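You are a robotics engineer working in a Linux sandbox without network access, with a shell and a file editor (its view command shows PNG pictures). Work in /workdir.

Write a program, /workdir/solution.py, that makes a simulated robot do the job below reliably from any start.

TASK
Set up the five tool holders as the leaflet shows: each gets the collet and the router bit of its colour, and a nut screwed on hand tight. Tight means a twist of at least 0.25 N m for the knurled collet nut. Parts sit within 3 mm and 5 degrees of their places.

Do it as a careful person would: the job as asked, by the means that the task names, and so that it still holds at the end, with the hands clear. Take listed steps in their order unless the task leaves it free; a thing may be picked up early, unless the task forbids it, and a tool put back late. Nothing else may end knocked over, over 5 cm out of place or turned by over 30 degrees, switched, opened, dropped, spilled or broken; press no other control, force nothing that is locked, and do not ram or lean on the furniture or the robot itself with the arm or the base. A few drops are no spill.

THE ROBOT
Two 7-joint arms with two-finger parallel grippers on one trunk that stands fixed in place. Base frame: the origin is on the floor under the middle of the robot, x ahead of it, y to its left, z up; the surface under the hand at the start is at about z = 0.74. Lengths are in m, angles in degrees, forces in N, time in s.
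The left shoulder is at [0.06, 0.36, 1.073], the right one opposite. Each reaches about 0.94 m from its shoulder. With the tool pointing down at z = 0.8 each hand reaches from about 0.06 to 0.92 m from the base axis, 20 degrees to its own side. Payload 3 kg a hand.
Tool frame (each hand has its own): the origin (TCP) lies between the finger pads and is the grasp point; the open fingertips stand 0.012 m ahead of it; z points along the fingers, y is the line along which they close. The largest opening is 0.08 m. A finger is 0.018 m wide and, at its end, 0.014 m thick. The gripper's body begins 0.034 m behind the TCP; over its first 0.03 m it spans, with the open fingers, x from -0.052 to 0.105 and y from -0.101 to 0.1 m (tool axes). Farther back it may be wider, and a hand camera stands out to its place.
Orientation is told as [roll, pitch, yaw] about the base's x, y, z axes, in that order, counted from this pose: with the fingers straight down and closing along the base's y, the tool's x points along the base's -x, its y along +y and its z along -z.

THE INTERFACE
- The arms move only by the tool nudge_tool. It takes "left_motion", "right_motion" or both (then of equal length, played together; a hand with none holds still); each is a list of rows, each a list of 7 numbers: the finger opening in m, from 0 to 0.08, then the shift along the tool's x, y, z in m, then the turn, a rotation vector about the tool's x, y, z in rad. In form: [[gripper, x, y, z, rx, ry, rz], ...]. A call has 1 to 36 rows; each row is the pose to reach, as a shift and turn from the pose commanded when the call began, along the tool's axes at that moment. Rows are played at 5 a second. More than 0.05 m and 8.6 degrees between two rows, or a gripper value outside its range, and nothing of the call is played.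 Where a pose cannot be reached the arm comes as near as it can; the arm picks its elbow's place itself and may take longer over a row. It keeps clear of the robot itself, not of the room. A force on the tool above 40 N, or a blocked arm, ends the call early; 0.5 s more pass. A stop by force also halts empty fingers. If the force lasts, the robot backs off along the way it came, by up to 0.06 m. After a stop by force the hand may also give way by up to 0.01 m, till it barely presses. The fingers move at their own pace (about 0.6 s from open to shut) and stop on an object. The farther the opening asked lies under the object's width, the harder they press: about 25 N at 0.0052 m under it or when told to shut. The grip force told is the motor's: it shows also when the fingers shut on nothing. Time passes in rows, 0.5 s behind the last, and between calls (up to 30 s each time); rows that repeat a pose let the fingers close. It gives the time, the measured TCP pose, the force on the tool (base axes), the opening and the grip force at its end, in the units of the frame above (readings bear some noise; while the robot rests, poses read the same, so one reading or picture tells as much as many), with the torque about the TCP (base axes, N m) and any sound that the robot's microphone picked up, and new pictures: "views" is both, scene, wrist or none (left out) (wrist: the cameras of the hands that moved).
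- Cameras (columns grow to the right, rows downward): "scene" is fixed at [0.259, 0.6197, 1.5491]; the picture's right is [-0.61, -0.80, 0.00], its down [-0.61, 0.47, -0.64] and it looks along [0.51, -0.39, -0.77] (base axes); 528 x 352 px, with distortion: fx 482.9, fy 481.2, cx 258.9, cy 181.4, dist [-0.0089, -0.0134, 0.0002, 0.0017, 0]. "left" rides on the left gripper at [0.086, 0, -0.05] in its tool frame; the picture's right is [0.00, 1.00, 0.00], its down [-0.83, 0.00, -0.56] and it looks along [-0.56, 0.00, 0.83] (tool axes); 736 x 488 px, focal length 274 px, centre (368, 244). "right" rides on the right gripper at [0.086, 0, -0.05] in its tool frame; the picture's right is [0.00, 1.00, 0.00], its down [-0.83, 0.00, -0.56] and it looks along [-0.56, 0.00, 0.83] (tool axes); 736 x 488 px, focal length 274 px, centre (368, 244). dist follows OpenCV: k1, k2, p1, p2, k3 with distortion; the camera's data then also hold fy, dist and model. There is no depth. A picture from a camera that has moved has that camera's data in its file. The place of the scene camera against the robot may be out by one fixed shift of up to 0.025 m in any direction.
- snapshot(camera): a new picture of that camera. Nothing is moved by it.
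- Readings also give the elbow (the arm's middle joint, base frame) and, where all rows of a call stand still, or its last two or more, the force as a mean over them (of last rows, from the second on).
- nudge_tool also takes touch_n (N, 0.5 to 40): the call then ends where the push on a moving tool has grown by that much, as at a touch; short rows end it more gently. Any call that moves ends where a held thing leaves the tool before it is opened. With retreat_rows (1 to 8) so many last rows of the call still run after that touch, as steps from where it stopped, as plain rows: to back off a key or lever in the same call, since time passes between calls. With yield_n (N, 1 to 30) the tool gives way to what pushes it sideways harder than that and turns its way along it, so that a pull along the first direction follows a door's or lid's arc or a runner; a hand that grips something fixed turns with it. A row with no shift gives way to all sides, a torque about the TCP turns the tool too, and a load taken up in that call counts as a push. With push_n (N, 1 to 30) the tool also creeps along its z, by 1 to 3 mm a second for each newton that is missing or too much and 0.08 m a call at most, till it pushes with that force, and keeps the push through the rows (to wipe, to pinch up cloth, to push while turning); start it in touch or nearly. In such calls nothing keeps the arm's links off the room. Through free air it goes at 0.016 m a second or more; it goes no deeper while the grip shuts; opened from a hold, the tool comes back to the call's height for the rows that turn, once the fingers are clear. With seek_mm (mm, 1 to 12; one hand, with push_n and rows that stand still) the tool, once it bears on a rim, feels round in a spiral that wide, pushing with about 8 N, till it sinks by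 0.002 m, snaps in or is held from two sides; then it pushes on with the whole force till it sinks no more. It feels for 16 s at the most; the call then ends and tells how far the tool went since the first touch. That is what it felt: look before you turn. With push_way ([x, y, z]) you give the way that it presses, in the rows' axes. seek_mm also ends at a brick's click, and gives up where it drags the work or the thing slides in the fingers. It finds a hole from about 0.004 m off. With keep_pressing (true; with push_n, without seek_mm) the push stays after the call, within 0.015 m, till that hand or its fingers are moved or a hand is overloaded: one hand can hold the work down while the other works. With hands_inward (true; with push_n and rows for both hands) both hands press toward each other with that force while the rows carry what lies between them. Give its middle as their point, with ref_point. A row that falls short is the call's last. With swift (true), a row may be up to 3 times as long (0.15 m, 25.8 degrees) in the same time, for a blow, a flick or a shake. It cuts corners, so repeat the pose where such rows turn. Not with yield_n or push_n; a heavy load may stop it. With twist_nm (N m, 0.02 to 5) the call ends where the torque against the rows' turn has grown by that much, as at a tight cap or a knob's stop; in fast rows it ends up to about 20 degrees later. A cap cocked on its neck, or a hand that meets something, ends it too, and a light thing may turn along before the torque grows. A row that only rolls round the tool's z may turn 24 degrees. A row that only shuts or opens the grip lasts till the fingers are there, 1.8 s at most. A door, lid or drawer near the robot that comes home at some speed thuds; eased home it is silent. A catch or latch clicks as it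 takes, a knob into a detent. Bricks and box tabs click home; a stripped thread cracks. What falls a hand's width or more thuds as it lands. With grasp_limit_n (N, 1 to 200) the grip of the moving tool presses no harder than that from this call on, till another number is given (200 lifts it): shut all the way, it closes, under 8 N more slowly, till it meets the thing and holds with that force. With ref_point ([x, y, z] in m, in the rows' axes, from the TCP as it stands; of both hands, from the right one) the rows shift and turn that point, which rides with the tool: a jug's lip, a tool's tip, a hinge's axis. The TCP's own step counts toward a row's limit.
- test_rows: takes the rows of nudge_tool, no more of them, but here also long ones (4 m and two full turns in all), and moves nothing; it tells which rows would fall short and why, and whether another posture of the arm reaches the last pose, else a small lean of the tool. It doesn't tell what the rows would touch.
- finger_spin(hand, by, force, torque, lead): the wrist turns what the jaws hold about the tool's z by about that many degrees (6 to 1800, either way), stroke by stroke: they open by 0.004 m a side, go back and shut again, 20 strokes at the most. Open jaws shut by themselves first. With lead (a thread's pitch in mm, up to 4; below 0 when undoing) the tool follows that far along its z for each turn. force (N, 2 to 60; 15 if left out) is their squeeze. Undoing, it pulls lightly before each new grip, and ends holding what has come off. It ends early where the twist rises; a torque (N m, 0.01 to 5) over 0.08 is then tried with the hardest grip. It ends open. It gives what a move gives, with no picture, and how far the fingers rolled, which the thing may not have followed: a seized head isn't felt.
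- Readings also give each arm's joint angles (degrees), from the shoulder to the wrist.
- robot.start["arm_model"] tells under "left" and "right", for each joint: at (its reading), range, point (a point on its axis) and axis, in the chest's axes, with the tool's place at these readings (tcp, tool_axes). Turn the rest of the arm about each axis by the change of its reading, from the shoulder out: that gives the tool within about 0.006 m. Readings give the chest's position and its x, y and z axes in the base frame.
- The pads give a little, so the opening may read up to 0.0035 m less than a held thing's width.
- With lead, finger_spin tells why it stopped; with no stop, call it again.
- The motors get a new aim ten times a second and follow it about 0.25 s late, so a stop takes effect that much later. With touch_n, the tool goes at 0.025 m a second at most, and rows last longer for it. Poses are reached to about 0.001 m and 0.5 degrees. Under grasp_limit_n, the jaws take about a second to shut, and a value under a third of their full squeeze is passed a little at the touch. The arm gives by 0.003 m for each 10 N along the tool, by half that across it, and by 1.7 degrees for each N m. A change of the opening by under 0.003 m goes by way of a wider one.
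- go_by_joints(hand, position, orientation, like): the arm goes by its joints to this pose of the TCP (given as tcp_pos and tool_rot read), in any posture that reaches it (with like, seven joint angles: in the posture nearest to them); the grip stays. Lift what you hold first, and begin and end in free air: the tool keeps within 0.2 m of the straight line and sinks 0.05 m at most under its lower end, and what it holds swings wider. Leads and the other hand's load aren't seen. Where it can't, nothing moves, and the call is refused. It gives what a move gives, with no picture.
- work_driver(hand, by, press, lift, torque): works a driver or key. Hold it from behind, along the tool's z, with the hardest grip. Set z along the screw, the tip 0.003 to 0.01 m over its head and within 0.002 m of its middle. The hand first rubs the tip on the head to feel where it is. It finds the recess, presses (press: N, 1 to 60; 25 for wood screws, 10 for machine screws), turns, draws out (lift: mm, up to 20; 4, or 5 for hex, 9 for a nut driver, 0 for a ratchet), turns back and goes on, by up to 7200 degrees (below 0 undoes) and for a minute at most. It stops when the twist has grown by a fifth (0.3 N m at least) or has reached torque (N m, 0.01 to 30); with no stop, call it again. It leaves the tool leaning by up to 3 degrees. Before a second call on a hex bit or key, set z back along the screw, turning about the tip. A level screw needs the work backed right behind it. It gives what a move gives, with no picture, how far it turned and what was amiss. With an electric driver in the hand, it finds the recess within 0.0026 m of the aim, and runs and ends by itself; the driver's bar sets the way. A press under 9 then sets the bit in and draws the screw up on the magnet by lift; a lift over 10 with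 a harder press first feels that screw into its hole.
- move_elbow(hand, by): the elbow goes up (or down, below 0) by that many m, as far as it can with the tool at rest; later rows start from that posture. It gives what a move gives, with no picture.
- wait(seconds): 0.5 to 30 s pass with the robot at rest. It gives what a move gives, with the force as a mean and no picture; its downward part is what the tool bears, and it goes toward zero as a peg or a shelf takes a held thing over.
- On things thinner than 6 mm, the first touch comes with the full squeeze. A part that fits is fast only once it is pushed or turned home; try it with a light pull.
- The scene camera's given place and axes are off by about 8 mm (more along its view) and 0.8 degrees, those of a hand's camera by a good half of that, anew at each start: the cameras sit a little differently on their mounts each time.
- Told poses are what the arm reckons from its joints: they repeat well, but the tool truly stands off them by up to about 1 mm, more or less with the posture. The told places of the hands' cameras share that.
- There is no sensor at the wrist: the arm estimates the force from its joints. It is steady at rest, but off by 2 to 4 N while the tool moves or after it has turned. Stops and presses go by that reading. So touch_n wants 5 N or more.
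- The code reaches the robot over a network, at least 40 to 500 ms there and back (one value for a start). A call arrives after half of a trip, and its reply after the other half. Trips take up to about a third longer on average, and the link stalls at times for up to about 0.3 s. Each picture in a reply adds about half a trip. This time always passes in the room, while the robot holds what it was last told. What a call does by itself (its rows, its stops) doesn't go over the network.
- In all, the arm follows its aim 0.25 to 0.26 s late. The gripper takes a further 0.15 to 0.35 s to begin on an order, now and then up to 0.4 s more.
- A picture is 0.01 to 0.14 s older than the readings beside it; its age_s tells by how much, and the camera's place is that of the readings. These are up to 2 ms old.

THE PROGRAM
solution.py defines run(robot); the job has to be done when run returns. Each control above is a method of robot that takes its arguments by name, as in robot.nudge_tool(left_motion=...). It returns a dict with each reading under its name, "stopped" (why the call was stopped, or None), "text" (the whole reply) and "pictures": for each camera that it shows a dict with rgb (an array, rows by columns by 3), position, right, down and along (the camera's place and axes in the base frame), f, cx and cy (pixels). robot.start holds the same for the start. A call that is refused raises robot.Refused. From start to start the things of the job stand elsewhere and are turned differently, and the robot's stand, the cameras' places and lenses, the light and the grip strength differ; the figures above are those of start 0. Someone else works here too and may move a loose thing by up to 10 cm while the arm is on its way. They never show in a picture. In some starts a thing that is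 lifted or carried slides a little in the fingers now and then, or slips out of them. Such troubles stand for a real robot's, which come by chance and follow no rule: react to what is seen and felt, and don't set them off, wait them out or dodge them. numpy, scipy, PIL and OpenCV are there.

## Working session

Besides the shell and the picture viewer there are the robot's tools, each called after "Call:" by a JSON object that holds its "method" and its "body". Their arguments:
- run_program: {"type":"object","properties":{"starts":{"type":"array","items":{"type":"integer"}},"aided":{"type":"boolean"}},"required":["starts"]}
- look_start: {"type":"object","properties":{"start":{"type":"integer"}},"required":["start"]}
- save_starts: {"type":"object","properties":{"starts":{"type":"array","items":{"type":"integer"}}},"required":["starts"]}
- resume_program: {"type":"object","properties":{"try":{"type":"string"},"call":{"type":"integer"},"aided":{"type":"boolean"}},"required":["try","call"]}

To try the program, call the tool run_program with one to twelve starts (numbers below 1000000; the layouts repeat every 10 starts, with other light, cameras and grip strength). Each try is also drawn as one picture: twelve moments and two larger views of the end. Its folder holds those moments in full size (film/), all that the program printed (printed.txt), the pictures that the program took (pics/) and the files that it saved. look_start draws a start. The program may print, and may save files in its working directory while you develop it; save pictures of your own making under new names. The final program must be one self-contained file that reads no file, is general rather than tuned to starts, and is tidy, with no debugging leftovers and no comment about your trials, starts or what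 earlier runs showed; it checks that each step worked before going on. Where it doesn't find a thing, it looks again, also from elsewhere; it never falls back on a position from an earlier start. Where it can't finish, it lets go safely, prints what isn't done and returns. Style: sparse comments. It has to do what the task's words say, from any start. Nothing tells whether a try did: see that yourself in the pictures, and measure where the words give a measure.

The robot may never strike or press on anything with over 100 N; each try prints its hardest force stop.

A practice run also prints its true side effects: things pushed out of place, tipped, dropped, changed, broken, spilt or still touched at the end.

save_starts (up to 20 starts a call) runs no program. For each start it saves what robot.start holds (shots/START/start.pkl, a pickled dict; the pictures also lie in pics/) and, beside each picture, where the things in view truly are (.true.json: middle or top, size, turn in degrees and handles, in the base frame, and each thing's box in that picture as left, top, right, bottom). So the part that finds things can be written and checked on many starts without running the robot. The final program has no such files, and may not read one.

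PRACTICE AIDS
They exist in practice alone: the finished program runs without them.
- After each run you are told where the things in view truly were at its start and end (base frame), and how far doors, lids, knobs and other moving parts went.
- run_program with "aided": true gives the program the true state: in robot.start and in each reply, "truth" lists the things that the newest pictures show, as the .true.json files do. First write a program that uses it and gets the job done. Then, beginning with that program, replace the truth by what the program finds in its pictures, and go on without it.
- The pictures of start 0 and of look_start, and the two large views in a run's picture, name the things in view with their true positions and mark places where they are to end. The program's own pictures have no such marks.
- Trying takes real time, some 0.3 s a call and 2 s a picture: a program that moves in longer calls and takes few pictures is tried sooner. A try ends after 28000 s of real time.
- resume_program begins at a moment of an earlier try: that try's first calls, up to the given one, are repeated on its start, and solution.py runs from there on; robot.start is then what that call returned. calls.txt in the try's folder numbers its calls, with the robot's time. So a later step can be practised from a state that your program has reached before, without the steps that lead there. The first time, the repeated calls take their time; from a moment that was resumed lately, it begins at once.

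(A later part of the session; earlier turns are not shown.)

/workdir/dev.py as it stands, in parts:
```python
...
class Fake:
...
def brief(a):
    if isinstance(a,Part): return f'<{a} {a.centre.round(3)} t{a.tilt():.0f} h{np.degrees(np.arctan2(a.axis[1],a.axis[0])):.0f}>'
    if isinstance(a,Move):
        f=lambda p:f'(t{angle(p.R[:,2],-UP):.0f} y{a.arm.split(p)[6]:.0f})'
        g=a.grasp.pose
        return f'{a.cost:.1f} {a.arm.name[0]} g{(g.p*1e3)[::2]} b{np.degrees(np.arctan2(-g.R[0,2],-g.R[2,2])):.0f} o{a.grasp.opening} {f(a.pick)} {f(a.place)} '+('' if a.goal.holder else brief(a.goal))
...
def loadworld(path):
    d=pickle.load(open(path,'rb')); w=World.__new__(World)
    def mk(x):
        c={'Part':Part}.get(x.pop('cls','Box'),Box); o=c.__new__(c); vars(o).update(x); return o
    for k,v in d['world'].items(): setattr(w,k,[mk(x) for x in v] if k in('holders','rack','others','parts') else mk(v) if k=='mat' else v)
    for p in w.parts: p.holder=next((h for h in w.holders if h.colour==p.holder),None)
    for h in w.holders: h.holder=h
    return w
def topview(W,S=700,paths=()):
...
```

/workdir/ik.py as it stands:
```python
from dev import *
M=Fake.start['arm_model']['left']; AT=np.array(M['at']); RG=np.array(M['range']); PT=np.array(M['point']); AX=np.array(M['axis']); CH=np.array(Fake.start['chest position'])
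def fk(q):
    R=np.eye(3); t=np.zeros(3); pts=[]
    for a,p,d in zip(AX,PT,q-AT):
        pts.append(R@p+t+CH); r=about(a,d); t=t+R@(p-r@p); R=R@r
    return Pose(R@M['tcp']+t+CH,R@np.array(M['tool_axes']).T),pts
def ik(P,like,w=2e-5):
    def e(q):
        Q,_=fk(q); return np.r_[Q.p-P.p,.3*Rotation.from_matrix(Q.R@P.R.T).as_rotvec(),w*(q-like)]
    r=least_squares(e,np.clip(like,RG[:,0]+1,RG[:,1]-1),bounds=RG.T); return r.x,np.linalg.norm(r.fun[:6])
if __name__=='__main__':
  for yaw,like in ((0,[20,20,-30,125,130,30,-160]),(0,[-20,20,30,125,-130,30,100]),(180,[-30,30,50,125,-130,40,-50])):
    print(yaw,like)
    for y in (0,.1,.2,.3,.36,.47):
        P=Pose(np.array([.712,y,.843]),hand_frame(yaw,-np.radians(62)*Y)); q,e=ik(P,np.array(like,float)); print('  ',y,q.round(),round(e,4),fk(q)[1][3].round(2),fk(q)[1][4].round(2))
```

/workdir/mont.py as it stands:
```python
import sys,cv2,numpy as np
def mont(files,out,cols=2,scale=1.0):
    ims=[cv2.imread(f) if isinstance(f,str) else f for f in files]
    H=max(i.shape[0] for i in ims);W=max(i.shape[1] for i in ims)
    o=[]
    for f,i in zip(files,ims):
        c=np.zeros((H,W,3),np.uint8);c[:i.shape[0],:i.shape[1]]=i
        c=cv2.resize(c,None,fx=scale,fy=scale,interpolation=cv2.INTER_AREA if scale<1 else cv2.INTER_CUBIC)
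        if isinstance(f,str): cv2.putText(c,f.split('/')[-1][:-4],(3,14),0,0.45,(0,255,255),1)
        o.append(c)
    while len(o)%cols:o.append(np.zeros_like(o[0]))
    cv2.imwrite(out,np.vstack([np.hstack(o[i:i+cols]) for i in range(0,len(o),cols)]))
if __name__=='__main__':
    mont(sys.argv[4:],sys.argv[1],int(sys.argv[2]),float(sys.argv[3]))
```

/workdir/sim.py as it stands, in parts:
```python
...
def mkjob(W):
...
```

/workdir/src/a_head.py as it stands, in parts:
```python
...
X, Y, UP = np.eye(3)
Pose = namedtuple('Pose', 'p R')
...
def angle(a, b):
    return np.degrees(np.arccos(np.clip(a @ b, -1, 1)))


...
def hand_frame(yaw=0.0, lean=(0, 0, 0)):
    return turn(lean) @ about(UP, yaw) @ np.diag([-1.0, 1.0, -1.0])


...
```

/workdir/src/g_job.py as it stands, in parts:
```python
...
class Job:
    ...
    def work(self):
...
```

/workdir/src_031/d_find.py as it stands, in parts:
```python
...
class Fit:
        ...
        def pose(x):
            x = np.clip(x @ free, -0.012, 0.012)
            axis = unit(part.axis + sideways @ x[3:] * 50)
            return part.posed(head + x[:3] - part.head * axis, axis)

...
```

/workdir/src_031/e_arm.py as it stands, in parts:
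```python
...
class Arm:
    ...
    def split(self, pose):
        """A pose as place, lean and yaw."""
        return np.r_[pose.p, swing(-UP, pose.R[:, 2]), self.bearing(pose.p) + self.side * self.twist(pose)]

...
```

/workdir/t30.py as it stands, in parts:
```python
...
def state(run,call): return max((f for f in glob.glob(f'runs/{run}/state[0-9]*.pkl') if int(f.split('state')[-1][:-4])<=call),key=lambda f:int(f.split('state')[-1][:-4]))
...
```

```bash
cd /workdir && cat src/g_*.py; cat tail.py; cat build.sh; cat inject.py noscrew.py
```

```text
# The job

# x, y towards the arm's own side, yaw, outward lean
SURVEY = [(.62, .30, 0, -15), (.60, .05, 0, 0), (.70, .10, 60, 0), (.72, .45, 85, 0), (.60, .55, 0, 0),
          (.75, .58, -90, 0), (.70, .15, -80, 0), (.80, .08, -180, 20), (.82, .28, -180, 20), (.82, .55, -165, 20)]
ENTERED = {'collet': 0.023, 'bit': 0.024, 'nut': 0.01}
FINGER_EDGE = np.array([-0.009, 0, 0.012])
ROUND_NUT, SLIP, TIGHT, PLAIN = 0.06, 0.00035, 0.25, 2.5


class Job:
    def __init__(self, robot):
        self.arms, self.world, self.rounds = [Arm(robot, 'left'), Arm(robot, 'right')], None, 0
        self.refused, self.tight = [], []

    def solids(self, but=None):
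        return self.world.solids(but) if self.world else []

    def use(self, arm):
        """Only one arm is over the work at a time."""
        for other in self.arms:
            if other is not arm and other.error(other.home) > 0.01:
                other.park(self.solids())
        return arm

    def nearest_arm(self, point):
        return self.use(min(self.arms, key=lambda arm: np.linalg.norm(arm.shoulder - point)))

    def sweep(self, arm):
        """Views from above the whole table; each round looks from other places."""
        dx, dy, _ = 0.04 * (self.rounds > 0) * CIRCLE[7 * self.rounds % 24]
        views = []
        self.use(arm).grip = OPEN
        for x, y, yaw, lean in SURVEY:
            if y > 0.3:  # furniture may stand beyond the table's end
                mat = self.world.mat if self.world else find_mat(Votes(views))
                y = np.clip((mat.surface()[:, 1] * arm.side).max() - 0.14, 0.33, y)
            pose = Pose(np.array([x + dx / 2, y * arm.side + dy, TABLE + 0.26]),
                        hand_frame(yaw * arm.side, -np.radians(lean) * Y))
            arm.move(arm.lifted(pose, hand_cloud(OPEN)[0], self.solids()))
            views.append(arm.look())
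        self.use(None)
        return views

    def first_survey(self):
        views = {arm: [] for arm in self.arms}
        for self.rounds in range(3):
            self.let_go()
            with suppress(Trouble):
                for arm in self.arms:
                    views[arm] += self.sweep(arm)
                    arm.mount, arm.white = calibrate(views[arm])
                    for view in views[arm]:
                        view.place(arm.mount)
                        view.white = arm.white
                self.world = World(sum(views.values(), []))
                return
        raise Trouble('the holders were not found')

    def survey(self):
        self.use(None)
        for _ in range(2):
            self.rounds += 1
            views = [view for arm in self.arms for view in self.sweep(arm)]
            self.world.update(views, Votes(views))
            if self.world.is_complete():
                return

    def examine(self, part):
        """Close views from all round tell just how a part lies."""
        point, views = part.at(part.head), []
        arm = self.nearest_arm(point)
        arm.grip = OPEN
        for twist in (80, 0, -90, -175):
            R = hand_frame(arm.bearing(point) + twist * arm.side)
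            arm.travel(Pose(point + 0.09 * UP - 0.02 * R[:, 0], R), self.solids())
            views.append(arm.look())
        self.world.refit(part, views)

    def make_sure(self, part):
        """A part that does not simply stand upright gets a closer look before a grasp is planned."""
        if part.tilt() > 1 or not part.is_like(part.resting(0)):
            self.examine(part)
        self.use(None)

    def confirm(self, arm, part):
        """Whether a part is where it is thought to be; in doubt, the hand looks again from elsewhere."""
        before = copy(part)
        if self.world.shows(part, [arm.look()]):
            return True
        self.examine(part)
        return part.is_like(before)

    def pick(self, part, move):
        """Takes hold of a part after a last look at it; tells its pose in the hand."""
        arm, before = self.use(move.arm), part.at(part.head)
        arm.grip = OPEN
        arm.travel(shifted(move.pick, -0.06 * move.pick.R[:, 2]), self.solids())
        if not self.confirm(arm, part):
            return None
        pose = shifted(move.pick, part.at(part.head) - before)
        self.use(arm).grip = move.grasp.opening
        arm.travel(pose, self.solids())
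        if arm.feel(pose):
            if arm.pose.p[2] > pose.p[2] + 0.004:
                self.refused.append((arm, move.pick, 0.3))
                raise Trouble(f'the hand met something on its way to the {part}')
            arm.move(shifted(arm.pose, 0.001 * UP))
        held = move.grasp.held
        in_hand = held.posed(held.centre + (pose.p - arm.pose.p) @ pose.R * [1, 0, 1], held.axis)
        arm.set_grip(0)
        if not 0.45 * move.grasp.width < arm.width < move.grasp.opening - 0.005:
            raise Trouble(f'the {part} was missed')
        arm.held_width = arm.width
        self.world.parts.remove(part)
        return in_hand

    def carry(self, move, in_hand):
        """Brings a part above its goal; tells the hand's pose for the part in its place."""
        arm, load = move.arm, in_hand.cloud()
        pose = Pose(move.goal.centre - move.place.R @ in_hand.centre, move.place.R)
        if in_hand.kind == 'bit':  # it may slide far down in the fingers
            load = np.vstack([load, load - 0.022 * in_hand.axis])
        arm.carry(pose, self.world, load)
        return pose

    def insert(self, arm, pose, part, gap):
        """Lowers a part into its place, feeling for the way in if it lands on a rim."""
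        def is_in():
            return arm.pose.p[2] - pose.p[2] < ENTERED[part.kind]

        above = arm.pose
        for aside in (0, 0.004, -0.004):
            aside = aside * unit(cross(pose.R[:, 1], UP))
            if aside.any():
                arm.move(shifted(arm.pose, 0.005 * UP), shifted(above, aside))
            if not arm.feel(shifted(pose, gap * UP + aside)):
                return
            if not is_in():
                arm.feel(shifted(pose, gap * UP + aside), 12)
            if not is_in():
                arm.stay(2, push_n=10, seek_mm=8, push_way=(-arm.pose.R[2]).tolist())
            if is_in():
                return
        raise Trouble(f'the {part} did not go in')

    def put(self, move, in_hand):
        arm, part, pose = move.arm, move.goal, self.carry(move, in_hand)
        self.insert(arm, pose, part, max(0, move.place.p[2] - pose.p[2]) - 0.003)
        arm.set_grip(move.grasp.opening)
        self.world.parts.append(part)
        arm.travel(shifted(pose, -0.07 * pose.R[:, 2]), self.solids())
        arm.set_grip(OPEN)
        self.confirm(arm, part)

    def transfer(self, part, move):
        """A part that cannot be put in its place goes back where it came from."""
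        if in_hand := self.pick(part, move):
            try:
                self.put(move, in_hand)
            except Trouble:
                if not move.arm.held_width:
                    raise
                self.put(move._replace(place=move.pick, goal=part), in_hand)

    def run_down(self, arm, nut, strokes):
        """The bit bars a grip from above, so the shut fingertips roll the nut down its thread from the side."""
        R = hand_frame(0, -np.radians(20) * Y)

        def at(gap, along):
            return Pose(np.r_[nut.centre[:2], RIM + 0.006] + (-nut.radius - gap, along, 0) - R @ FINGER_EDGE, R)

        arm.travel(at(0.03, 0), self.solids())
        arm.set_grip(0)
        for _ in range(strokes):
            arm.move(at(0.006, arm.pose.p[1] - nut.centre[1]), at(0.006, -0.02), at(0.001, -0.02))
            stroke = [arm.pose] * 3 + arm.between(arm.pose, shifted(arm.pose, 0.046 * Y), 0.005)
            if arm.play(stroke, push_n=8, push_way=(X @ arm.pose.R).tolist(), touch_n=20):
                break
        arm.move(shifted(arm.pose, -0.02 * X))

    def tighten(self, arm, nut):
        """Turns the nut in a pinch from the side until the fingers slip over its corners; tells whether they do."""
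        middle = np.r_[nut.centre[:2], RIM + 0.005]
        pinch = Pose(middle - 0.012 * X, hand_frame(0, -np.radians(45) * Y))
        clear, points = shifted(pinch, -0.04 * pinch.R[:, 2]), hand_cloud(ROUND_NUT, 0.002)[0]

        def turned(pose, by):
            return Pose(middle + about(UP, by) @ (pose.p - middle), about(UP, by) @ pose.R)

        def room(way):
            for by in way * np.arange(6, 15, 0.5):
                pose = turned(pinch, by + way / 2)
                if distance_to(self.solids(nut), pose.p + points @ pose.R.T).min() < 0.0012:
                    break
            return by

        first, last, slips = room(1), room(-1), 0
        arm.set_grip(ROUND_NUT)
        arm.travel(clear, self.solids())
        arm.move(clear)
        if not arm.feel(pinch):
            for _ in range(7):
                arm.move(turned(pinch, first))
                arm.set_grip(0)
                widths, twist = [arm.width], 0
                while len(widths) < 4 and abs(arm.width - 2 * nut.radius) < 0.004:
                    arm.play([turned(arm.pose, (last - first) * i / 9) for i in (1, 2, 3)], touch_n=20)
                    widths.append(arm.width)
                    twist = max(twist, (arm.torque + cross(arm.pose.p - middle, arm.force))[2])
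                arm.set_grip(ROUND_NUT)
                slips = slips + 1 if np.ptp(widths) > SLIP and twist > TIGHT else 0
                if slips == 3:
                    break
            arm.move(pinch)
        arm.move(clear)
        return slips == 3

    def screw(self, holder):
        for strokes in (17, 5, 10):
            if holder in self.tight or not (nut := self.world.fitted('nut', holder)):
                return
            with self.recovering():
                arm = self.nearest_arm(nut.centre)
                self.run_down(arm, nut, strokes)
                if self.tighten(arm, nut):
                    self.tight.append(holder)

    def let_go(self):
        for arm in self.arms:
            if arm.error(arm.home) > 0.01:
                with suppress(Trouble):
                    if arm.held_width:
                        arm.feel(Pose(np.r_[arm.pose.p[:2], TABLE + 0.014], arm.pose.R))
                arm.set_grip(min(OPEN, max(arm.grip, arm.width + 0.01)))
                arm.play([arm.within_reach(shifted(arm.pose, z * UP)) for z in np.arange(0.01, 0.07, 0.01)])

    @contextmanager
    def recovering(self):
        """After any trouble the hands let go and the table is looked over anew."""
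        try:
            yield
        except Trouble:
            for _ in range(2):
                self.let_go()
                with suppress(Trouble):
                    return self.survey()

    def planner(self, part=None):
        return Planner(self.arms, self.solids(part), self.refused)

    @cached_property
    def nut_planner(self):
        """Plans plain moves for the time when all bits stand in their holders."""
        solids = [s for s in self.solids() if s.kind not in SEATS] + [seat_of('bit', h) for h in self.world.holders]
        return Planner(self.arms, solids, self.refused, PLAIN)

    def nut_costs(self, nut, holders):
        moves = [self.nut_planner.cheapest_move(nut, seat_of('nut', holder)) for holder in holders]
        return np.array([move.cost if move else 3 * PLAIN for move in moves])

    def stage_nuts(self):
        """Nuts that the bits would put out of reach are brought nearer beforehand."""
        holders = self.world.holders

        def handy(nut):
            return nut.tilt() < 1 and self.nut_costs(nut, holders).min() < PLAIN / 2

        for _ in range(8):
            with self.recovering():
                self.use(None)
                for nut in self.world.loose('nut'):
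                    if self.nut_costs(nut, holders).min() > PLAIN:
                        self.make_sure(nut)
                        if move := self.planner(nut).relay(nut, holders[2], self.world.mat, handy):
                            self.transfer(nut, move)
                            break
                else:
                    return

    def part_for(self, kind, holder):
        parts = [p for p in self.world.loose(kind) if p.colour in ('black', holder.colour)]
        if len(parts) > 1:
            holders = [h for h in self.world.holders if self.world.next_for(h) == kind]
            costs = [self.nut_costs(p, holders) + [np.linalg.norm(p.centre - h.centre) for h in holders] for p in parts]
            parts = [parts[i] for i, j in zip(*linear_sum_assignment(costs)) if holders[j] is holder]
        return parts[0] if parts else None

    def dislodge(self, part, holder):
        """Clears the neighbours away from a part that cannot be grasped, or else pushes it into the open."""
        def gap(other):
            return np.linalg.norm(other.centre - part.centre)

        for other in sorted(self.world.loose('nut') + self.world.loose('collet'), key=gap):
            if 0 < gap(other) < 0.12:
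                self.make_sure(other)
                if move := self.planner(other).relay(other, holder, self.world.mat, lambda rest: gap(rest) > 0.15):
                    self.transfer(other, move)
                    return True
        arm = self.nearest_arm(part.centre)
        if stroke := self.planner(part).shove(arm, part, self.world.mat):
            arm.set_grip(0)
            arm.travel(stroke[0], self.solids())
            if arm.feel(stroke[0]) or arm.feel(stroke[1]):
                self.refused.append((arm, stroke[0], 0.2))
                arm.move(shifted(arm.pose, 0.004 * unit(stroke[0].p - stroke[1].p)))
            self.survey()
        return bool(stroke)

    def fit(self, kind, holder):
        """Moves a part to its seat, or at least to where it can be taken better; tells whether there was a way."""
        if not (part := self.part_for(kind, holder)):
            return False
        self.make_sure(part)
        if part.holder:
            return True
        planner, seat, mat = self.planner(part), seat_of(kind, holder), self.world.mat
        move = (planner.move(part, seat) or planner.relay(part, holder, mat, lambda rest: planner.move(rest, seat))
                or planner.relay(part, holder, mat, bool))
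        if not move:
            return self.dislodge(part, holder)
        self.transfer(part, move)
        return True

    def fit_all(self, kind):
        for again in range(3):
            holders = [h for h in self.world.holders if self.world.next_for(h) == kind]
            if holders and again:
                with self.recovering():
                    self.survey()
            for holder in holders:
                for _ in range(6):
                    with self.recovering():
                        if self.world.fitted(kind, holder) or not self.fit(kind, holder):
                            break
                self.screw(holder)

    def work(self):
        self.first_survey()
        if not self.world.is_complete():
            with self.recovering():
                self.survey()
        self.fit_all('collet')
        self.stage_nuts()
        self.fit_all('bit')
        self.fit_all('nut')

    def run(self):
        try:
            self.work()
            self.use(None)
        except Trouble as trouble:
            print('Stopped:', trouble)
            self.let_go()
        for holder in self.world.holders if self.world else ():
            if kind := self.world.next_for(holder):
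                print(f'Not done: the {holder} has no {kind}.')
            elif holder not in self.tight:
                print(f'Not done: the nut of the {holder} is not tight.')


def run(robot):
    Job(robot).run()


# ---- practice-only tracing ----
import pickle, time, functools, traceback, warnings; warnings.filterwarnings("ignore","Gimbal")
np.set_printoptions(precision=4, suppress=True, linewidth=200)
LOG=open('log.txt','w'); T0=time.time(); VIEWS=[]; STATE={'n':0,'clock':0,'truth':[]}
def note(*a): print(*a,file=LOG,flush=True)
def extra(r): return [l[:90] for l in r['text'].split('\n') if not l.startswith(('left_','right_','chest','clock','left joints','right joints','picture','views','stops so far'))]
def brief(a):
    if isinstance(a,Part): return f'<{a} {a.centre} t{a.tilt():.0f} h{np.degrees(np.arctan2(a.axis[1],a.axis[0])):.0f}>'
    if isinstance(a,Pose): return f'{a.p}{Rotation.from_matrix(a.R@hand_frame()).as_euler("xyz",True).round()}'
    if isinstance(a,Move): return f'Move({a.cost:.1f} {a.arm.name} g{brief(a.grasp.pose)} o{a.grasp.opening} pick{brief(a.pick)} place{brief(a.place)} {brief(a.goal)})'
    if isinstance(a,dict): return str([(k.colour,v[0].centre[:2].round(2).tolist(),bool(v[1])) for k,v in a.items()])
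    if isinstance(a,Arm): return a.name
    if isinstance(a,(list,tuple)): return '['+', '.join(brief(x) for x in a[:4])+']'
    if isinstance(a,(View,Votes)): return 'v'
    if isinstance(a,float): return f'{a:.4g}'
    return str(a)[:80]
def trace(cls,*names,args=True):
    for name in names:
        if not hasattr(cls,name): continue
        def make(f,name=name):
            def g(self,*a,**k):
                t=time.time()
                note(f'> {name}',*(map(brief,a) if args else ()),f'[call {STATE["n"]} clock {STATE["clock"]} real {t-T0:.0f}]')
                try: r=f(self,*a,**k)
                except Trouble as e: note(f'! {name} TROUBLE {e}'); raise
                if r is not None: note(f'< {name}',brief(r),f'{time.time()-t:.0f}s')
                return r
            return g
        setattr(cls,name,make(getattr(cls,name)))
def true_near(part):
    c=[t for t in STATE['truth'] if t['name'].endswith(part.kind)]
    if not c: return ''
    t=min(c,key=lambda t:np.linalg.norm(t['centre']-part.centre)); return f"err {((part.centre-t['centre'])*1e3).round(1)} t{t['tilt']} y{t['yaw']}"
_shows=World.shows
def shows(self,part,views,*a,**k):
    b=part.centre.copy(); r=_shows(self,part,views,*a,**k)
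    if len(views)<5 or not r: note('  shows',r,brief(part),'moved',((part.centre-b)*1e3).round(1),'q',STATE.get('q'),true_near(part),'view',len(VIEWS)-1)
    return r
World.shows=shows
_q=Fit.quality
def quality(self,p): STATE['q']=q=round(float(_q(self,p)),2); return q
Fit.quality=quality
_update=World.update
def update(self,*a):
    old=list(self.parts); _update(self,*a)
    note('  found',*[brief(p) for p in self.parts if p not in old and (old or p.tilt()>1)],'missing',[(c,self.missing(c)) for c in (*HUES,'black') if self.missing(c)])
World.update=update
_look=Arm.look
def look(self):
    v=_look(self); VIEWS.append(dict(v.picture,rgb=None,p=v.pose.p,R=v.pose.R,w=v.opening,hand=self.name,truth=STATE['truth'],call=STATE['n'])); return v
Arm.look=look
trace(Job,'survey','examine','fit','let_go','run_down','tighten','dislodge','inspect','stage_nuts','share_nuts'); trace(Job,'pick','carry','put',args=False); trace(Planner,'move','relay','shove',args=False)
class Spy:
    def __init__(s,robot): s.robot=robot; s.start=robot.start; s.Refused=robot.Refused
    def __getattr__(s,name):
        def f(**k):
            k=HOOK(s.robot,name,k)
            try: r=getattr(s.robot,name)(**k)
            except s.Refused as e: note('   REFUSED',name,str(e)[:200]); raise
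            STATE['n']+=1; STATE['clock']=r.get('clock',STATE['clock'])
            if r.get('pictures'): STATE['truth']=r.get('truth') or []
            h=k.get('hand') or ('left' if 'left_motion' in k else 'right'); o={a:b for a,b in k.items() if a in('touch_n','seek_mm','twist_nm','push_n')}
            if name=='test_rows':
                if 'short' in r['text'] or STATE.setdefault('tr',STATE['n'])==STATE['n']: note('    test',h[0],r['text'][-260:].replace('\n',' | '))
            elif h+'_tcp_pos' in r: note('   ' if o or r['stopped'] else '    .',STATE['n'],h[0],o or '',r[h+'_tcp_pos'],r[h+'_tool_rot'],'w',r[h+'_width'],'F',r[h+'_force'],*(['T',r[h+'_wrist_torque']] if o else ['q',np.round(r[h+'_joint angles']).astype(int)]),*(['STOPPED'] if r['stopped'] else []),*([] if 'views' in k else extra(r)))
            return r
        return f
def HOOK(robot,name,k): return k
def save(job,name='state.pkl',views=VIEWS):
    pickle.dump(dict(views=views,cal={a.name:(a.mount,a.white) for a in job.arms},world=job.world and {k:[dict(vars(x),cls=type(x).__name__,holder=getattr(getattr(x,'holder',None),'colour',None)) for x in v] if isinstance(v,list) and k in('holders','rack','others','parts') else vars(v) if k=='mat' else v for k,v in vars(job.world).items()}),open(name,'wb'))
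def restore(job,path):
    d=pickle.load(open(path,'rb'))
    for a in job.arms: a.mount,a.white=d['cal'][a.name]
    w=job.world=World.__new__(World)
    def mk(x):
        c={'Part':Part}.get(x.pop('cls','Box'),Box); o=c.__new__(c); vars(o).update(x); return o
    for k,v in d['world'].items(): setattr(w,k,[mk(x) for x in v] if k in('holders','rack','others','parts') else mk(v) if k=='mat' else v)
    for p in w.parts: p.holder=next((h for h in w.holders if h.colour==p.holder),None)
    for h in w.holders: h.holder=h
    return d
_fit=Job.fit
def fit(self,*a): save(self,f'state{STATE["n"]}.pkl',[]); return _fit(self,*a)
Job.fit=fit
def main(job): job.run()
def run(robot):
    job=Job(Spy(robot))
    try: main(job)
    except Exception: note(traceback.format_exc()); raise
    finally: note('END real',round(time.time()-T0),'clock',STATE['clock'],'calls',STATE['n']); save(job)
#!/bin/sh
# usage: build.sh [extra files appended after the tracing tail]; build.sh final
cd /workdir
if [ "$1" = final ]; then cat src/[a-z]_*.py > solution.py; else cat src/[a-z]_*.py tail.py "$@" > solution.py; fi
python -m py_compile solution.py && wc -l solution.py
PROB={'collet':.3,'bit':.6,'nut':.5}
_play,_transfer=Arm.play,Job.transfer
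def transfer(self,part,move):
    rng=STATE.setdefault('rng',np.random.default_rng(int(abs(self.arms[0].mount[0])*1e9)))
    key=(part.kind,move.goal.holder and move.goal.holder.colour); seen=STATE.setdefault('seen',set())
    STATE['inject']=bool(move.goal.holder) and key not in seen and rng.random()<PROB[part.kind]; seen.add(key)
    return _transfer(self,part,move)
def play(self,poses,**o):
    if STATE.get('inject') and self.held_width and len(poses)>8 and not o:
        STATE['inject']=0; k=STATE['rng'].integers(4,len(poses)-2); a=max(0,k-6)
        if a: _play(self,poses[:a])
        rows=self.rows(poses[a:k+4])
        for r in list(rows.values())[0][k-a:]: r[0]=self.held_width+0.006
        self.read(self.robot.nudge_tool(**rows)); self.held_width=0
        note('   ',STATE['n'],self.pose.p,'INJECTED left the tool'); raise Trouble('slipped (injected)')
    return _play(self,poses,**o)
Arm.play,Job.transfer=play,transfer
Job.screw=lambda self,holder:None
```

```bash
cd /workdir && grep -l REFUSED runs/034_*/log.txt; for f in $(grep -l REFUSED runs/034_*/log.txt); do echo $f; grep -B8 -A25 REFUSED $f | cut -c1-260 | head -60; done; cat ed.py; cat sim.py; cat t26.py; cat t30.py; cat dev.py
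```

```text
runs/034_start30/log.txt
runs/034_start30/log.txt
    . 992 r  [0.6823, -0.2328, 0.7985] [-16.7, -4.3, 85.9] w 0.0699 F [-0.3, -1.0, 0.8] q [  5  36   5 119 -16   9 -62]
    . 993 r  [0.6871, -0.2336, 0.77] [0.0, -29.9, 10.4] w 0.0699 F [3.0, -1.1, 0.1] q [ 11  42   4 121  17 -14 -15]
    994 r {'touch_n': 7} [0.6877, -0.2326, 0.7608] [0.0, -29.9, 10.0] w 0.0699 F [-2.2, 0.4, 2.6] T [-0.06, 0.0, 0.03]
    . 995 r  [0.6877, -0.2327, 0.7608] [0.0, -29.9, 10.0] w 0.0494 F [-1.6, 1.6, 2.3] q [ 11  44   4 120  17 -14 -14]
< pick <black nut [-0.0011  0.      0.0096] t30 h0> 23s
> put [call 995 clock 2452.8 real 2600]
> carry [call 995 clock 2452.8 real 2600]
    . 996 r  [0.6726, -0.2359, 0.8055] [-44.1, -1.9, 91.3] w 0.0494 F [-3.3, 0.6, -0.5] q [ 34  43 -22 129  -2 -33 -65] right hand out of reach, approached as far as the arm can: row 19 (row 19: joint 6 at its 
   REFUSED nudge_tool row 1 steps farther than a row can; nothing moved
Traceback (most recent call last):
  File "solution.py", line 1570, in run
    try: main(job)
         ~~~~^^^^^
  File "solution.py", line 1567, in main
    def main(job): job.run()
                   ~~~~~~~^^
  File "solution.py", line 1468, in run
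    self.work()
    ~~~~~~~~~^^
  File "solution.py", line 1464, in work
    self.fit_all('nut')
    ~~~~~~~~~~~~^^^^^^^
  File "solution.py", line 1452, in fit_all
    if self.world.fitted(kind, holder) or not self.fit(kind, holder):
                                              ~~~~~~~~^^^^^^^^^^^^^^
  File "solution.py", line 1565, in fit
    def fit(self,*a): save(self,f'state{STATE["n"]}.pkl',[]); return _fit(self,*a)
                                                                     ~~~~^^^^^^^^^
  File "solution.py", line 1507, in g
    try: r=f(self,*a,**k)
           ~^^^^^^^^^^^^^
  File "solution.py", line 1440, in fit
    self.transfer(part, move)
    ~~~~~~~~~~~~~^^^^^^^^^^^^
def sub(f,a,b):
    f=f if '.' in f else __import__('glob').glob(f'/workdir/src/{f}_*.py')[0]
    s=open(f).read(); assert s.count(a)==1,(f,a,s.count(a)); open(f,'w').write(s.replace(a,b))
def between(f,a,b,new):
    f=f if '.' in f else __import__('glob').glob(f'/workdir/src/{f}_*.py')[0]
    s=open(f).read(); assert s.count(a)==1,(f,a,s.count(a)); i=s.index(a); j=s.index(b,i+1); open(f,'w').write(s[:i]+new+s[j:])
# kinematic stand-in for offline checks
from dev import *
import ik as IK
class Kin(Fake):
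    def __init__(s): s.paths=[]; s.carries=[]
def mkjob(W):
    job=Job(Kin()); job.world=W; R=job.arms[0].robot
    for a in job.arms:
        a.pose=a.home
        def play(poses,a=a,**k):
            if a.held_width: R.carries.append(poses)
            a.pose=poses[-1]
        def set_grip(o,a=a): a.grip=o; a.held_width=0; a.width=o or job.w
        a.play=play; a.set_grip=set_grip; a.park=lambda s,a=a:setattr(a,'pose',a.home)
    job.confirm=lambda *a:True; job.examine=lambda p:None; job.survey=lambda:None; job.screw=lambda h:None
    t=job.transfer
    def transfer(p,m):
        job.w=m.grasp.width; t0=time.time(); b=brief(p); n=len(R.carries); t(p,m); z=np.array([q.p[2] for q in R.carries[n]])-m.pick.p[2]
        if job.verbose: print(b,brief(m),len(z),'rows h',(z[::4]*1e3).astype(int),round(time.time()-t0,1))
    job.transfer=transfer; job.verbose=True
    return job,R
if __name__=='__main__':
    ims=[]
    for s in sys.argv[1:]:
        W=pickle.load(open(f'w/w{s}_1.pkl','rb')); W0=pickle.load(open(f'w/w{s}_1.pkl','rb')); print('==',s)
        for h in W.holders: h.holder=h
        job,R=mkjob(W); job.first_survey=lambda:None; job.work()
        ims.append(topview(W0,520,[[q.p for q in c] for c in R.carries]))
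    cv2.imwrite('v/a.png',np.hstack(ims))
from sim import *
for r in sys.argv[1:]:
    f=min(glob.glob(f'runs/{r}/state[0-9]*.pkl'),key=lambda f:int(f.split('state')[-1][:-4])); W=loadworld(f); print('==',r)
    job,R=mkjob(W); job.first_survey=lambda:None; job.work(); print('left',[brief(p) for p in W.parts if not p.holder])
# replay one fit offline: run call kind colour
from sim import *
import faulthandler, resource; faulthandler.dump_traceback_later(200,exit=True)
def state(run,call): return max((f for f in glob.glob(f'runs/{run}/state[0-9]*.pkl') if int(f.split('state')[-1][:-4])<=call),key=lambda f:int(f.split('state')[-1][:-4]))
if __name__=='__main__':
    run,call,kind,colour=sys.argv[1:5]; W=loadworld(state(run,int(call))); job,R=mkjob(W); h=next(h for h in W.holders if h.colour==colour)
    t=time.time(); print(job.fit(kind,h),time.time()-t,resource.getrusage(0).ru_maxrss/1e3)
import glob,pickle,time,sys
for f in sorted(glob.glob('/workdir/src/[a-z]_*.py')): exec(compile(open(f).read(),f,'exec'))
from mont import mont
np.set_printoptions(precision=4, suppress=True, linewidth=160)
def load(path):
    out=[]; D=pickle.load(open(path,'rb'))
    M=np.array([[0,-.8272,-.562],[1,0,0],[0,-.562,.8272]])
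    off={h:np.median([v['position']-v['p']-v['R']@CAMERA for v in D if v['hand']==h],0) for h in ('left','right')}
    for v in D:
        R=np.column_stack([v[k] for k in ('right','down','along')])@M.T
        w=View(v,Pose(v['position']-off[v['hand']]-R@CAMERA,R),v['w']); w.hand,w.tag,w.truth=v['hand'],v['tag'],v['truth']; out.append(w)
    return out
def loadcal(s):
    V=load(f'runs/016_start{s}/log.pkl'); C=pickle.load(open('cal.pkl','rb'))
    for v in V: v.place(C[s,v.hand,'s1'][0]); v.white=C[s,v.hand,'s1'][1]
    return V
STARTS=(20,21,22,23,25,28,29)
DEBUG=print
FREE=3
def overlay(v,solids):
    im=cv2.resize(v.rgb[...,::-1],None,fx=2,fy=2,interpolation=cv2.INTER_CUBIC)
    P=lambda p:np.clip((v.project(p)+.5)*2-.5,-5000,5000).round().astype(np.int32)
    for s in solids:
        if isinstance(s,Box):
            c=s.surface(); c[:,2]=np.maximum(c[:,2],TABLE); u=P(c)
            for i in range(8):
                for b in (1,2,4):
                    if not i&b and ((c[[i,i|b]]-v.origin)@v.axes[:,2]>.02).all(): cv2.line(im,u[i],u[i|b],(255,255,0),1)
        else:
            pts=s.points();e=np.cumsum([0]+[24*len(r) for _,r in s.sections])
            if ((pts-v.origin)@v.axes[:,2]>.02).all():
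                for a,b in zip(e,e[1:]): cv2.polylines(im,[cv2.convexHull(P(pts[a:b]))],True,(255,0,255),1)
                cv2.polylines(im,[P(pts[-24:])],True,(255,255,255),1)
    return im
def truths(V):
    T={}
    for v in V:
        for t in v.truth: T[t['name'],tuple(t['centre'])]=t
    return list(T.values())
def show(part,point,views,solids,N=190):
    ims=[]
    for v in views:
        P=Patch(v,point,part,solids,.0006); n=2*P.half+1
        u,w=np.meshgrid(*[np.arange(n)-P.half]*2); px=v.project(P.origin+np.dstack([u/P.f,w/P.f,np.ones_like(u)])@P.axes.T)
        im=cv2.resize(np.uint8(np.clip(v.colours(px)*100,0,255))[...,::-1],(N,N),interpolation=cv2.INTER_CUBIC)
        own=cv2.resize(np.uint8(np.dstack([P.own*255,P.own*255,P.own*255+~P.open*80])),(N,N))
        for m in P.draw(part,part.points()):
            cs,_=cv2.findContours(cv2.resize(m,(N,N)),cv2.RETR_LIST,cv2.CHAIN_APPROX_NONE); cv2.drawContours(own,cs,-1,(255,0,255),1)
        ims+=[im,own]
    return ims
def compare(parts,T,verbose=True,tol=.003):
    T=[t for t in T if t['name'].endswith(('collet','nut','bit'))]; got=[];E={}
    for b in parts:
        c=[t for t in T if t['name'].endswith(b.kind)]
        if not c: continue
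        t=min(c,key=lambda t:np.linalg.norm(t['centre']-b.centre)); e=(b.centre-t['centre'])
        if np.linalg.norm(e)<.06: got.append(t)
        if np.linalg.norm(e)<tol and abs(b.tilt()-t['tilt'])<4: E.setdefault(b.kind,[]).append(e*1e3)
        else: print('  off',b,b.centre.round(3),round(b.tilt()),'true',t['centre'],t['tilt'],(e*1e3).round(1))
    for t in T:
        if t not in got and t['centre'][2]>.7 and verbose: print('  missed',t['name'],t['centre'],t['tilt'])
    if verbose: print('  ',{k:(len(e),abs(np.array(e)[:,:2]).max().round(1).item()) for k,e in E.items()})
def blocks(W,V):
    for t in truths(V):
        if 'block' in t['name']:
            b=min(W.others,key=lambda b:np.linalg.norm(b.centre-t['centre']))
            print('    ',t['name'][:6],((b.centre-t['centre'])[:2]*1e3).round(),(b.half*[2e3,2e3,1e3]).round(),((np.degrees(np.arctan2(b.R[1,0],b.R[0,0]))-t['yaw']+45)%90-45).round(1),end='')
    print()
class Fake:
    start=pickle.load(open('/workdir/shots/3/start.pkl','rb')); Refused=KeyError; n=0
    def test_rows(s,**k): s.n+=1; return {'text':''}
def brief(a):
    if isinstance(a,Part): return f'<{a} {a.centre.round(3)} t{a.tilt():.0f} h{np.degrees(np.arctan2(a.axis[1],a.axis[0])):.0f}>'
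    if isinstance(a,Move):
        f=lambda p:f'(t{angle(p.R[:,2],-UP):.0f} y{a.arm.split(p)[6]:.0f})'
        g=a.grasp.pose
        return f'{a.cost:.1f} {a.arm.name[0]} g{(g.p*1e3)[::2]} b{np.degrees(np.arctan2(-g.R[0,2],-g.R[2,2])):.0f} o{a.grasp.opening} {f(a.pick)} {f(a.place)} '+('' if a.goal.holder else brief(a.goal))
def loadstate(run):
    d=pickle.load(open(f'runs/{run}/state.pkl','rb')); V=[]
    for v in d['views']:
        w=View(v,Pose(v['p'],v['R']),v['w']); w.hand,w.truth,w.call=v['hand'],v['truth'],v['call']; w.place(d['cal'][w.hand][0]); w.white=d['cal'][w.hand][1]; V.append(w)
    w=World.__new__(World)
    def mk(x):
        c={'Part':Part}.get(x.pop('cls','Box'),Box); o=c.__new__(c); vars(o).update(x); return o
    for k,v in d['world'].items(): setattr(w,k,[mk(x) for x in v] if k in('holders','rack','others','parts') else mk(v) if k=='mat' else v)
    for p in w.parts: p.holder=next((h for h in w.holders if h.colour==p.holder),None)
    for h in w.holders: h.holder=h
    return V,w
def loadworld(path):
    d=pickle.load(open(path,'rb')); w=World.__new__(World)
    def mk(x):
        c={'Part':Part}.get(x.pop('cls','Box'),Box); o=c.__new__(c); vars(o).update(x); return o
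    for k,v in d['world'].items(): setattr(w,k,[mk(x) for x in v] if k in('holders','rack','others','parts') else mk(v) if k=='mat' else v)
    for p in w.parts: p.holder=next((h for h in w.holders if h.colour==p.holder),None)
    for h in w.holders: h.holder=h
    return w
def topview(W,S=700,paths=()):
    im=np.full((int(.75*S),int(1.3*S),3),255,np.uint8)
    P=lambda p:np.int32(np.c_[(.85-p[:,1])*S,(1.15-p[:,0])*S])
    cv2.fillConvexPoly(im,cv2.convexHull(P(W.mat.surface())),(200,230,200))
    C=dict(red=(0,0,220),yellow=(0,200,220),blue=(220,60,0),green=(0,160,0),orange=(0,130,255),black=(40,40,40))
    for s in W.rack[::-1]+W.others+W.holders+W.parts:
        pts=s.surface() if isinstance(s,Box) else s.points()
        cv2.fillConvexPoly(im,cv2.convexHull(P(pts)),(150,150,150) if isinstance(s,Box) else C[s.colour])
    for p in paths: cv2.polylines(im,[P(np.array(p))],False,(255,0,255),1)
    return im
```

```bash
cd /workdir && grep -A1 "\. 996 r" runs/034_start30/log.txt | cut -c1-700; grep -A70 REFUSED runs/034_start30/log.txt | grep -v '\^\^' | tail -28 | cut -c1-160; cat ik.py; grep -h "out of reach" runs/03[1-4]_*/log.txt | cut -c1-420 | awk 'NR%3==1' | head -12
```

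```text
    . 996 r  [0.6726, -0.2359, 0.8055] [-44.1, -1.9, 91.3] w 0.0494 F [-3.3, 0.6, -0.5] q [ 34  43 -22 129  -2 -33 -65] right hand out of reach, approached as far as the arm can: row 19 (row 19: joint 6 at its 
   REFUSED nudge_tool row 1 steps farther than a row can; nothing moved
    self.put(move, in_hand)
  File "solution.py", line 1507, in g
    try: r=f(self,*a,**k)
  File "solution.py", line 1266, in put
    arm, part, pose = move.arm, move.goal, self.carry(move, in_hand)
  File "solution.py", line 1507, in g
    try: r=f(self,*a,**k)
  File "solution.py", line 1242, in carry
    arm.carry(pose, self.world, load)
  File "solution.py", line 910, in carry
    self.follow([self.pose, *course[1:-1], goal], points, world.solids(), 3, 0.018)
  File "solution.py", line 883, in follow
    self.move(route[0], *route, route[-1], course[-1], step=step)
  File "solution.py", line 851, in move
    stopped = self.play(rest)
  File "solution.py", line 1589, in play
    return _play(self,poses,**o)
  File "solution.py", line 840, in play
    stopped = self.read(self.robot.nudge_tool(**self.rows(poses[i:i + 22]), **options))['stopped']
  File "solution.py", line 1541, in f
    try: r=getattr(s.robot,name)(**k)
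Refused: row 1 steps farther than a row can; nothing moved

END real 2615 clock 2460.3 calls 996
from dev import *
M=Fake.start['arm_model']['left']; AT=np.array(M['at']); RG=np.array(M['range']); PT=np.array(M['point']); AX=np.array(M['axis']); CH=np.array(Fake.start['chest position'])
def fk(q):
    R=np.eye(3); t=np.zeros(3); pts=[]
    for a,p,d in zip(AX,PT,q-AT):
        pts.append(R@p+t+CH); r=about(a,d); t=t+R@(p-r@p); R=R@r
    return Pose(R@M['tcp']+t+CH,R@np.array(M['tool_axes']).T),pts
def ik(P,like,w=2e-5):
    def e(q):
        Q,_=fk(q); return np.r_[Q.p-P.p,.3*Rotation.from_matrix(Q.R@P.R.T).as_rotvec(),w*(q-like)]
    r=least_squares(e,np.clip(like,RG[:,0]+1,RG[:,1]-1),bounds=RG.T); return r.x,np.linalg.norm(r.fun[:6])
if __name__=='__main__':
  for yaw,like in ((0,[20,20,-30,125,130,30,-160]),(0,[-20,20,30,125,-130,30,100]),(180,[-30,30,50,125,-130,40,-50])):
    print(yaw,like)
    for y in (0,.1,.2,.3,.36,.47):
        P=Pose(np.array([.712,y,.843]),hand_frame(yaw,-np.radians(62)*Y)); q,e=ik(P,np.array(like,float)); print('  ',y,q.round(),round(e,4),fk(q)[1][3].round(2),fk(q)[1][4].round(2))
    . 942 r  [0.6846, -0.236, 0.8067] [-44.6, -1.2, 94.0] w 0.0494 F [-1.2, -0.1, -2.2] q [ 28  43 -17 127  -2 -33 -71] right hand out of reach, approached as far as the arm can: row 20 (row 20: joint 6 at its 
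    . 311 r  [0.708, -0.0792, 0.9276] [-24.6, -56.4, 41.0] w 0.015 F [2.1, 3.1, -3.5] q [ 62  45 -42 120  -1 -33  18] right hand out of reach, approached as far as the arm can: row 7 (row 7: joint 6 at its en
    . 400 r  [0.7077, -0.0795, 0.9269] [-26.0, -56.1, 42.4] w 0.015 F [2.8, 1.1, -5.3] q [ 60  45 -40 120   1 -33  15] right hand out of reach, approached as far as the arm can: row 7 (row 7: joint 6 at its en
    . 860 r  [0.7074, -0.0823, 0.9245] [-26.1, -55.4, 43.1] w 0.015 F [2.7, -1.1, -4.5] q [ 59  44 -39 120   0 -33  14] right hand out of reach, approached as far as the arm can: row 9 (row 9: joint 6 at its en
    . 950 r  [0.7078, -0.0834, 0.9237] [-27.2, -55.0, 43.9] w 0.015 F [3.9, 0.3, -2.9] q [ 58  44 -37 120   3 -33  10] right hand out of reach, approached as far as the arm can: row 8 (row 8: joint 6 at its en
    . 1091 r  [0.7081, -0.0815, 0.925] [-26.8, -55.6, 43.4] w 0.015 F [3.9, -0.2, -5.1] q [ 60  44 -39 120   1 -33  13] right hand out of reach, approached as far as the arm can: row 9 (row 9: joint 6 at its en
```

```bash
cd /workdir && cat > t31.py <<'EOF'
# wrist model against logged joints
from dev import *
import re, ik as IK
A={'l':Arm(Fake(),'left'),'r':Arm(Fake(),'right')}
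rows=[]
for f in glob.glob('runs/03[1-5]_*/log.txt'):
    for l in open(f):
        m=re.match(r'\s+\. \d+ ([lr])\s+(\[.*?\]) (\[.*?\]) w .* q \[(.*?)\]',l)
        if m: rows.append((m[1],eval(m[2]),eval(m[3]),np.array(m[4].split(),float),'out of reach' in l))
print(len(rows))
pickle.dump(rows,open('joints.pkl','wb'))
out=[]
for h,p,r,q,short in rows:
    a=A[h]; pose=Pose(np.array(p),Rotation.from_euler('xyz',r,degrees=True).as_matrix()@hand_frame())
    z=pose.R[:,2]; way=pose.p-.2104*z-a.shoulder; along=way@z; perp=np.sqrt(way@way-along**2)-.088; d=np.hypot(along,perp)
    beta=12+.9*np.degrees(np.arccos(min(1,d/.72)))
    out.append((q[5],np.degrees(np.arctan2(perp,along))-beta,q[4],q[2],short,angle(z,-UP)))
out=np.array(out)
for lo in range(-35,100,10):
    s=out[(out[:,0]>=lo)&(out[:,0]<lo+10)]
    if len(s): print(lo,len(s),'model-q6',np.percentile(s[:,1]-s[:,0],[0,50,100]).round(),'|q5|',np.percentile(abs(s[:,2]),[50,90,100]),'|q3|',np.percentile(abs(s[:,3]),[50,90,100]))
print(out[out[:,4]>0].round())
EOF
OPENBLAS_NUM_THREADS=1 python t31.py; cat > t32.py <<'EOF'
from sim import *
ims=[]
for r in sys.argv[1:]:
    f=min(glob.glob(f'runs/031_start{r}/state[0-9]*.pkl'),key=lambda f:int(f.split('state')[-1][:-4])); W=loadworld(f); W0=loadworld(f)
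    job,R=mkjob(W); job.verbose=False; job.first_survey=lambda:None; t=time.time(); job.work(); print(r,'left',[brief(p) for p in W.parts if not p.holder],'rows',sum(map(len,R.carries)),round(time.time()-t))
    ims.append(topview(W0,520,[[q.p for q in c] for c in R.carries])[40:350])
cv2.imwrite('v/a.png',np.vstack([np.hstack(ims[i:i+2]) for i in range(0,len(ims),2)]))
EOF
OPENBLAS_NUM_THREADS=1 timeout 550 python t32.py 30 31 32 33 34 38
```

```text
17427
-35 289 model-q6 [-2. -0.  4.] |q5| [15. 29. 43.] |q3| [14. 37. 53.]
-25 317 model-q6 [-2. -0.  5.] |q5| [15. 34. 57.] |q3| [38.  46.4 61. ]
-15 263 model-q6 [-3. -1.  1.] |q5| [16. 49. 67.] |q3| [44. 49. 55.]
-5 151 model-q6 [-19.  -2.   0.] |q5| [ 25.  50. 108.] |q3| [41. 47. 71.]
5 703 model-q6 [-39.  -1.   0.] |q5| [ 13.  43. 130.] |q3| [ 5.  21.8 90. ]
15 712 model-q6 [-61.  -1.   1.] |q5| [ 17.  28. 144.] |q3| [ 5. 13. 65.]
25 952 model-q6 [-80.  -1.   1.] |q5| [ 10.  30. 155.] |q3| [ 7. 20. 70.]
35 2476 model-q6 [-100.   -1.    1.] |q5| [ 16.  27. 164.] |q3| [24. 28. 88.]
45 3440 model-q6 [-101.   -1.    1.] |q5| [  6.  31. 159.] |q3| [ 12.  28. 117.]
55 5993 model-q6 [-38.  -0.   1.] |q5| [ 5. 18. 89.] |q3| [ 10.  25. 139.]
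65 1983 model-q6 [-48.   0.   1.] |q5| [ 3. 22. 89.] |q3| [  7.  21. 127.]
75 76 model-q6 [-43.  -0.   1.] |q5| [ 9.5 67.  85. ] |q3| [  7.  82. 120.]
85 41 model-q6 [-43. -33.   1.] |q5| [71. 82. 83.] |q3| [ 89. 105. 116.]
95 18 model-q6 [-42.  -9.   1.] |q5| [44.5 61.  82. ] |q3| [ 5.  69.3 98. ]
[[-33. -34.  -2. -17.   1.  45.]
 [-33. -34.  -2. -17.   1.  45.]
 [-33. -34.  -2. -22.   1.  44.]
 [-33. -34.  -1.   3.   1.  41.]
 [-33. -34.  -1.   3.   1.  41.]
 [-33. -34.  -1.   3.   1.  41.]
 [-33. -33.  -1. -42.   1.  60.]
 [-33. -34.   0. -40.   1.  60.]
 [-33. -33.   0. -40.   1.  59.]
 [-33. -34.   1. -40.   1.  60.]
 [-33. -34.   1. -40.   1.  60.]
 [-33. -34.   0. -40.   1.  60.]
 [-33. -34.   0. -39.   1.  59.]
 [-33. -34.   0. -40.   1.  59.]
 [-33. -34.   0. -39.   1.  60.]
 [-33. -33.   3. -37.   1.  59.]
 [-33. -33.   0. -34.   1.  56.]
 [-33. -34.   2. -37.   1.  59.]
 [-33. -34.   1. -39.   1.  60.]
 [-33. -34.  -2. -42.   1.  60.]]
30 left [] rows 848 117
31 left [] rows 853 62
32 left [] rows 794 23
33 left [] rows 889 59
34 left [] rows 782 19
38 left [] rows 891 61
```

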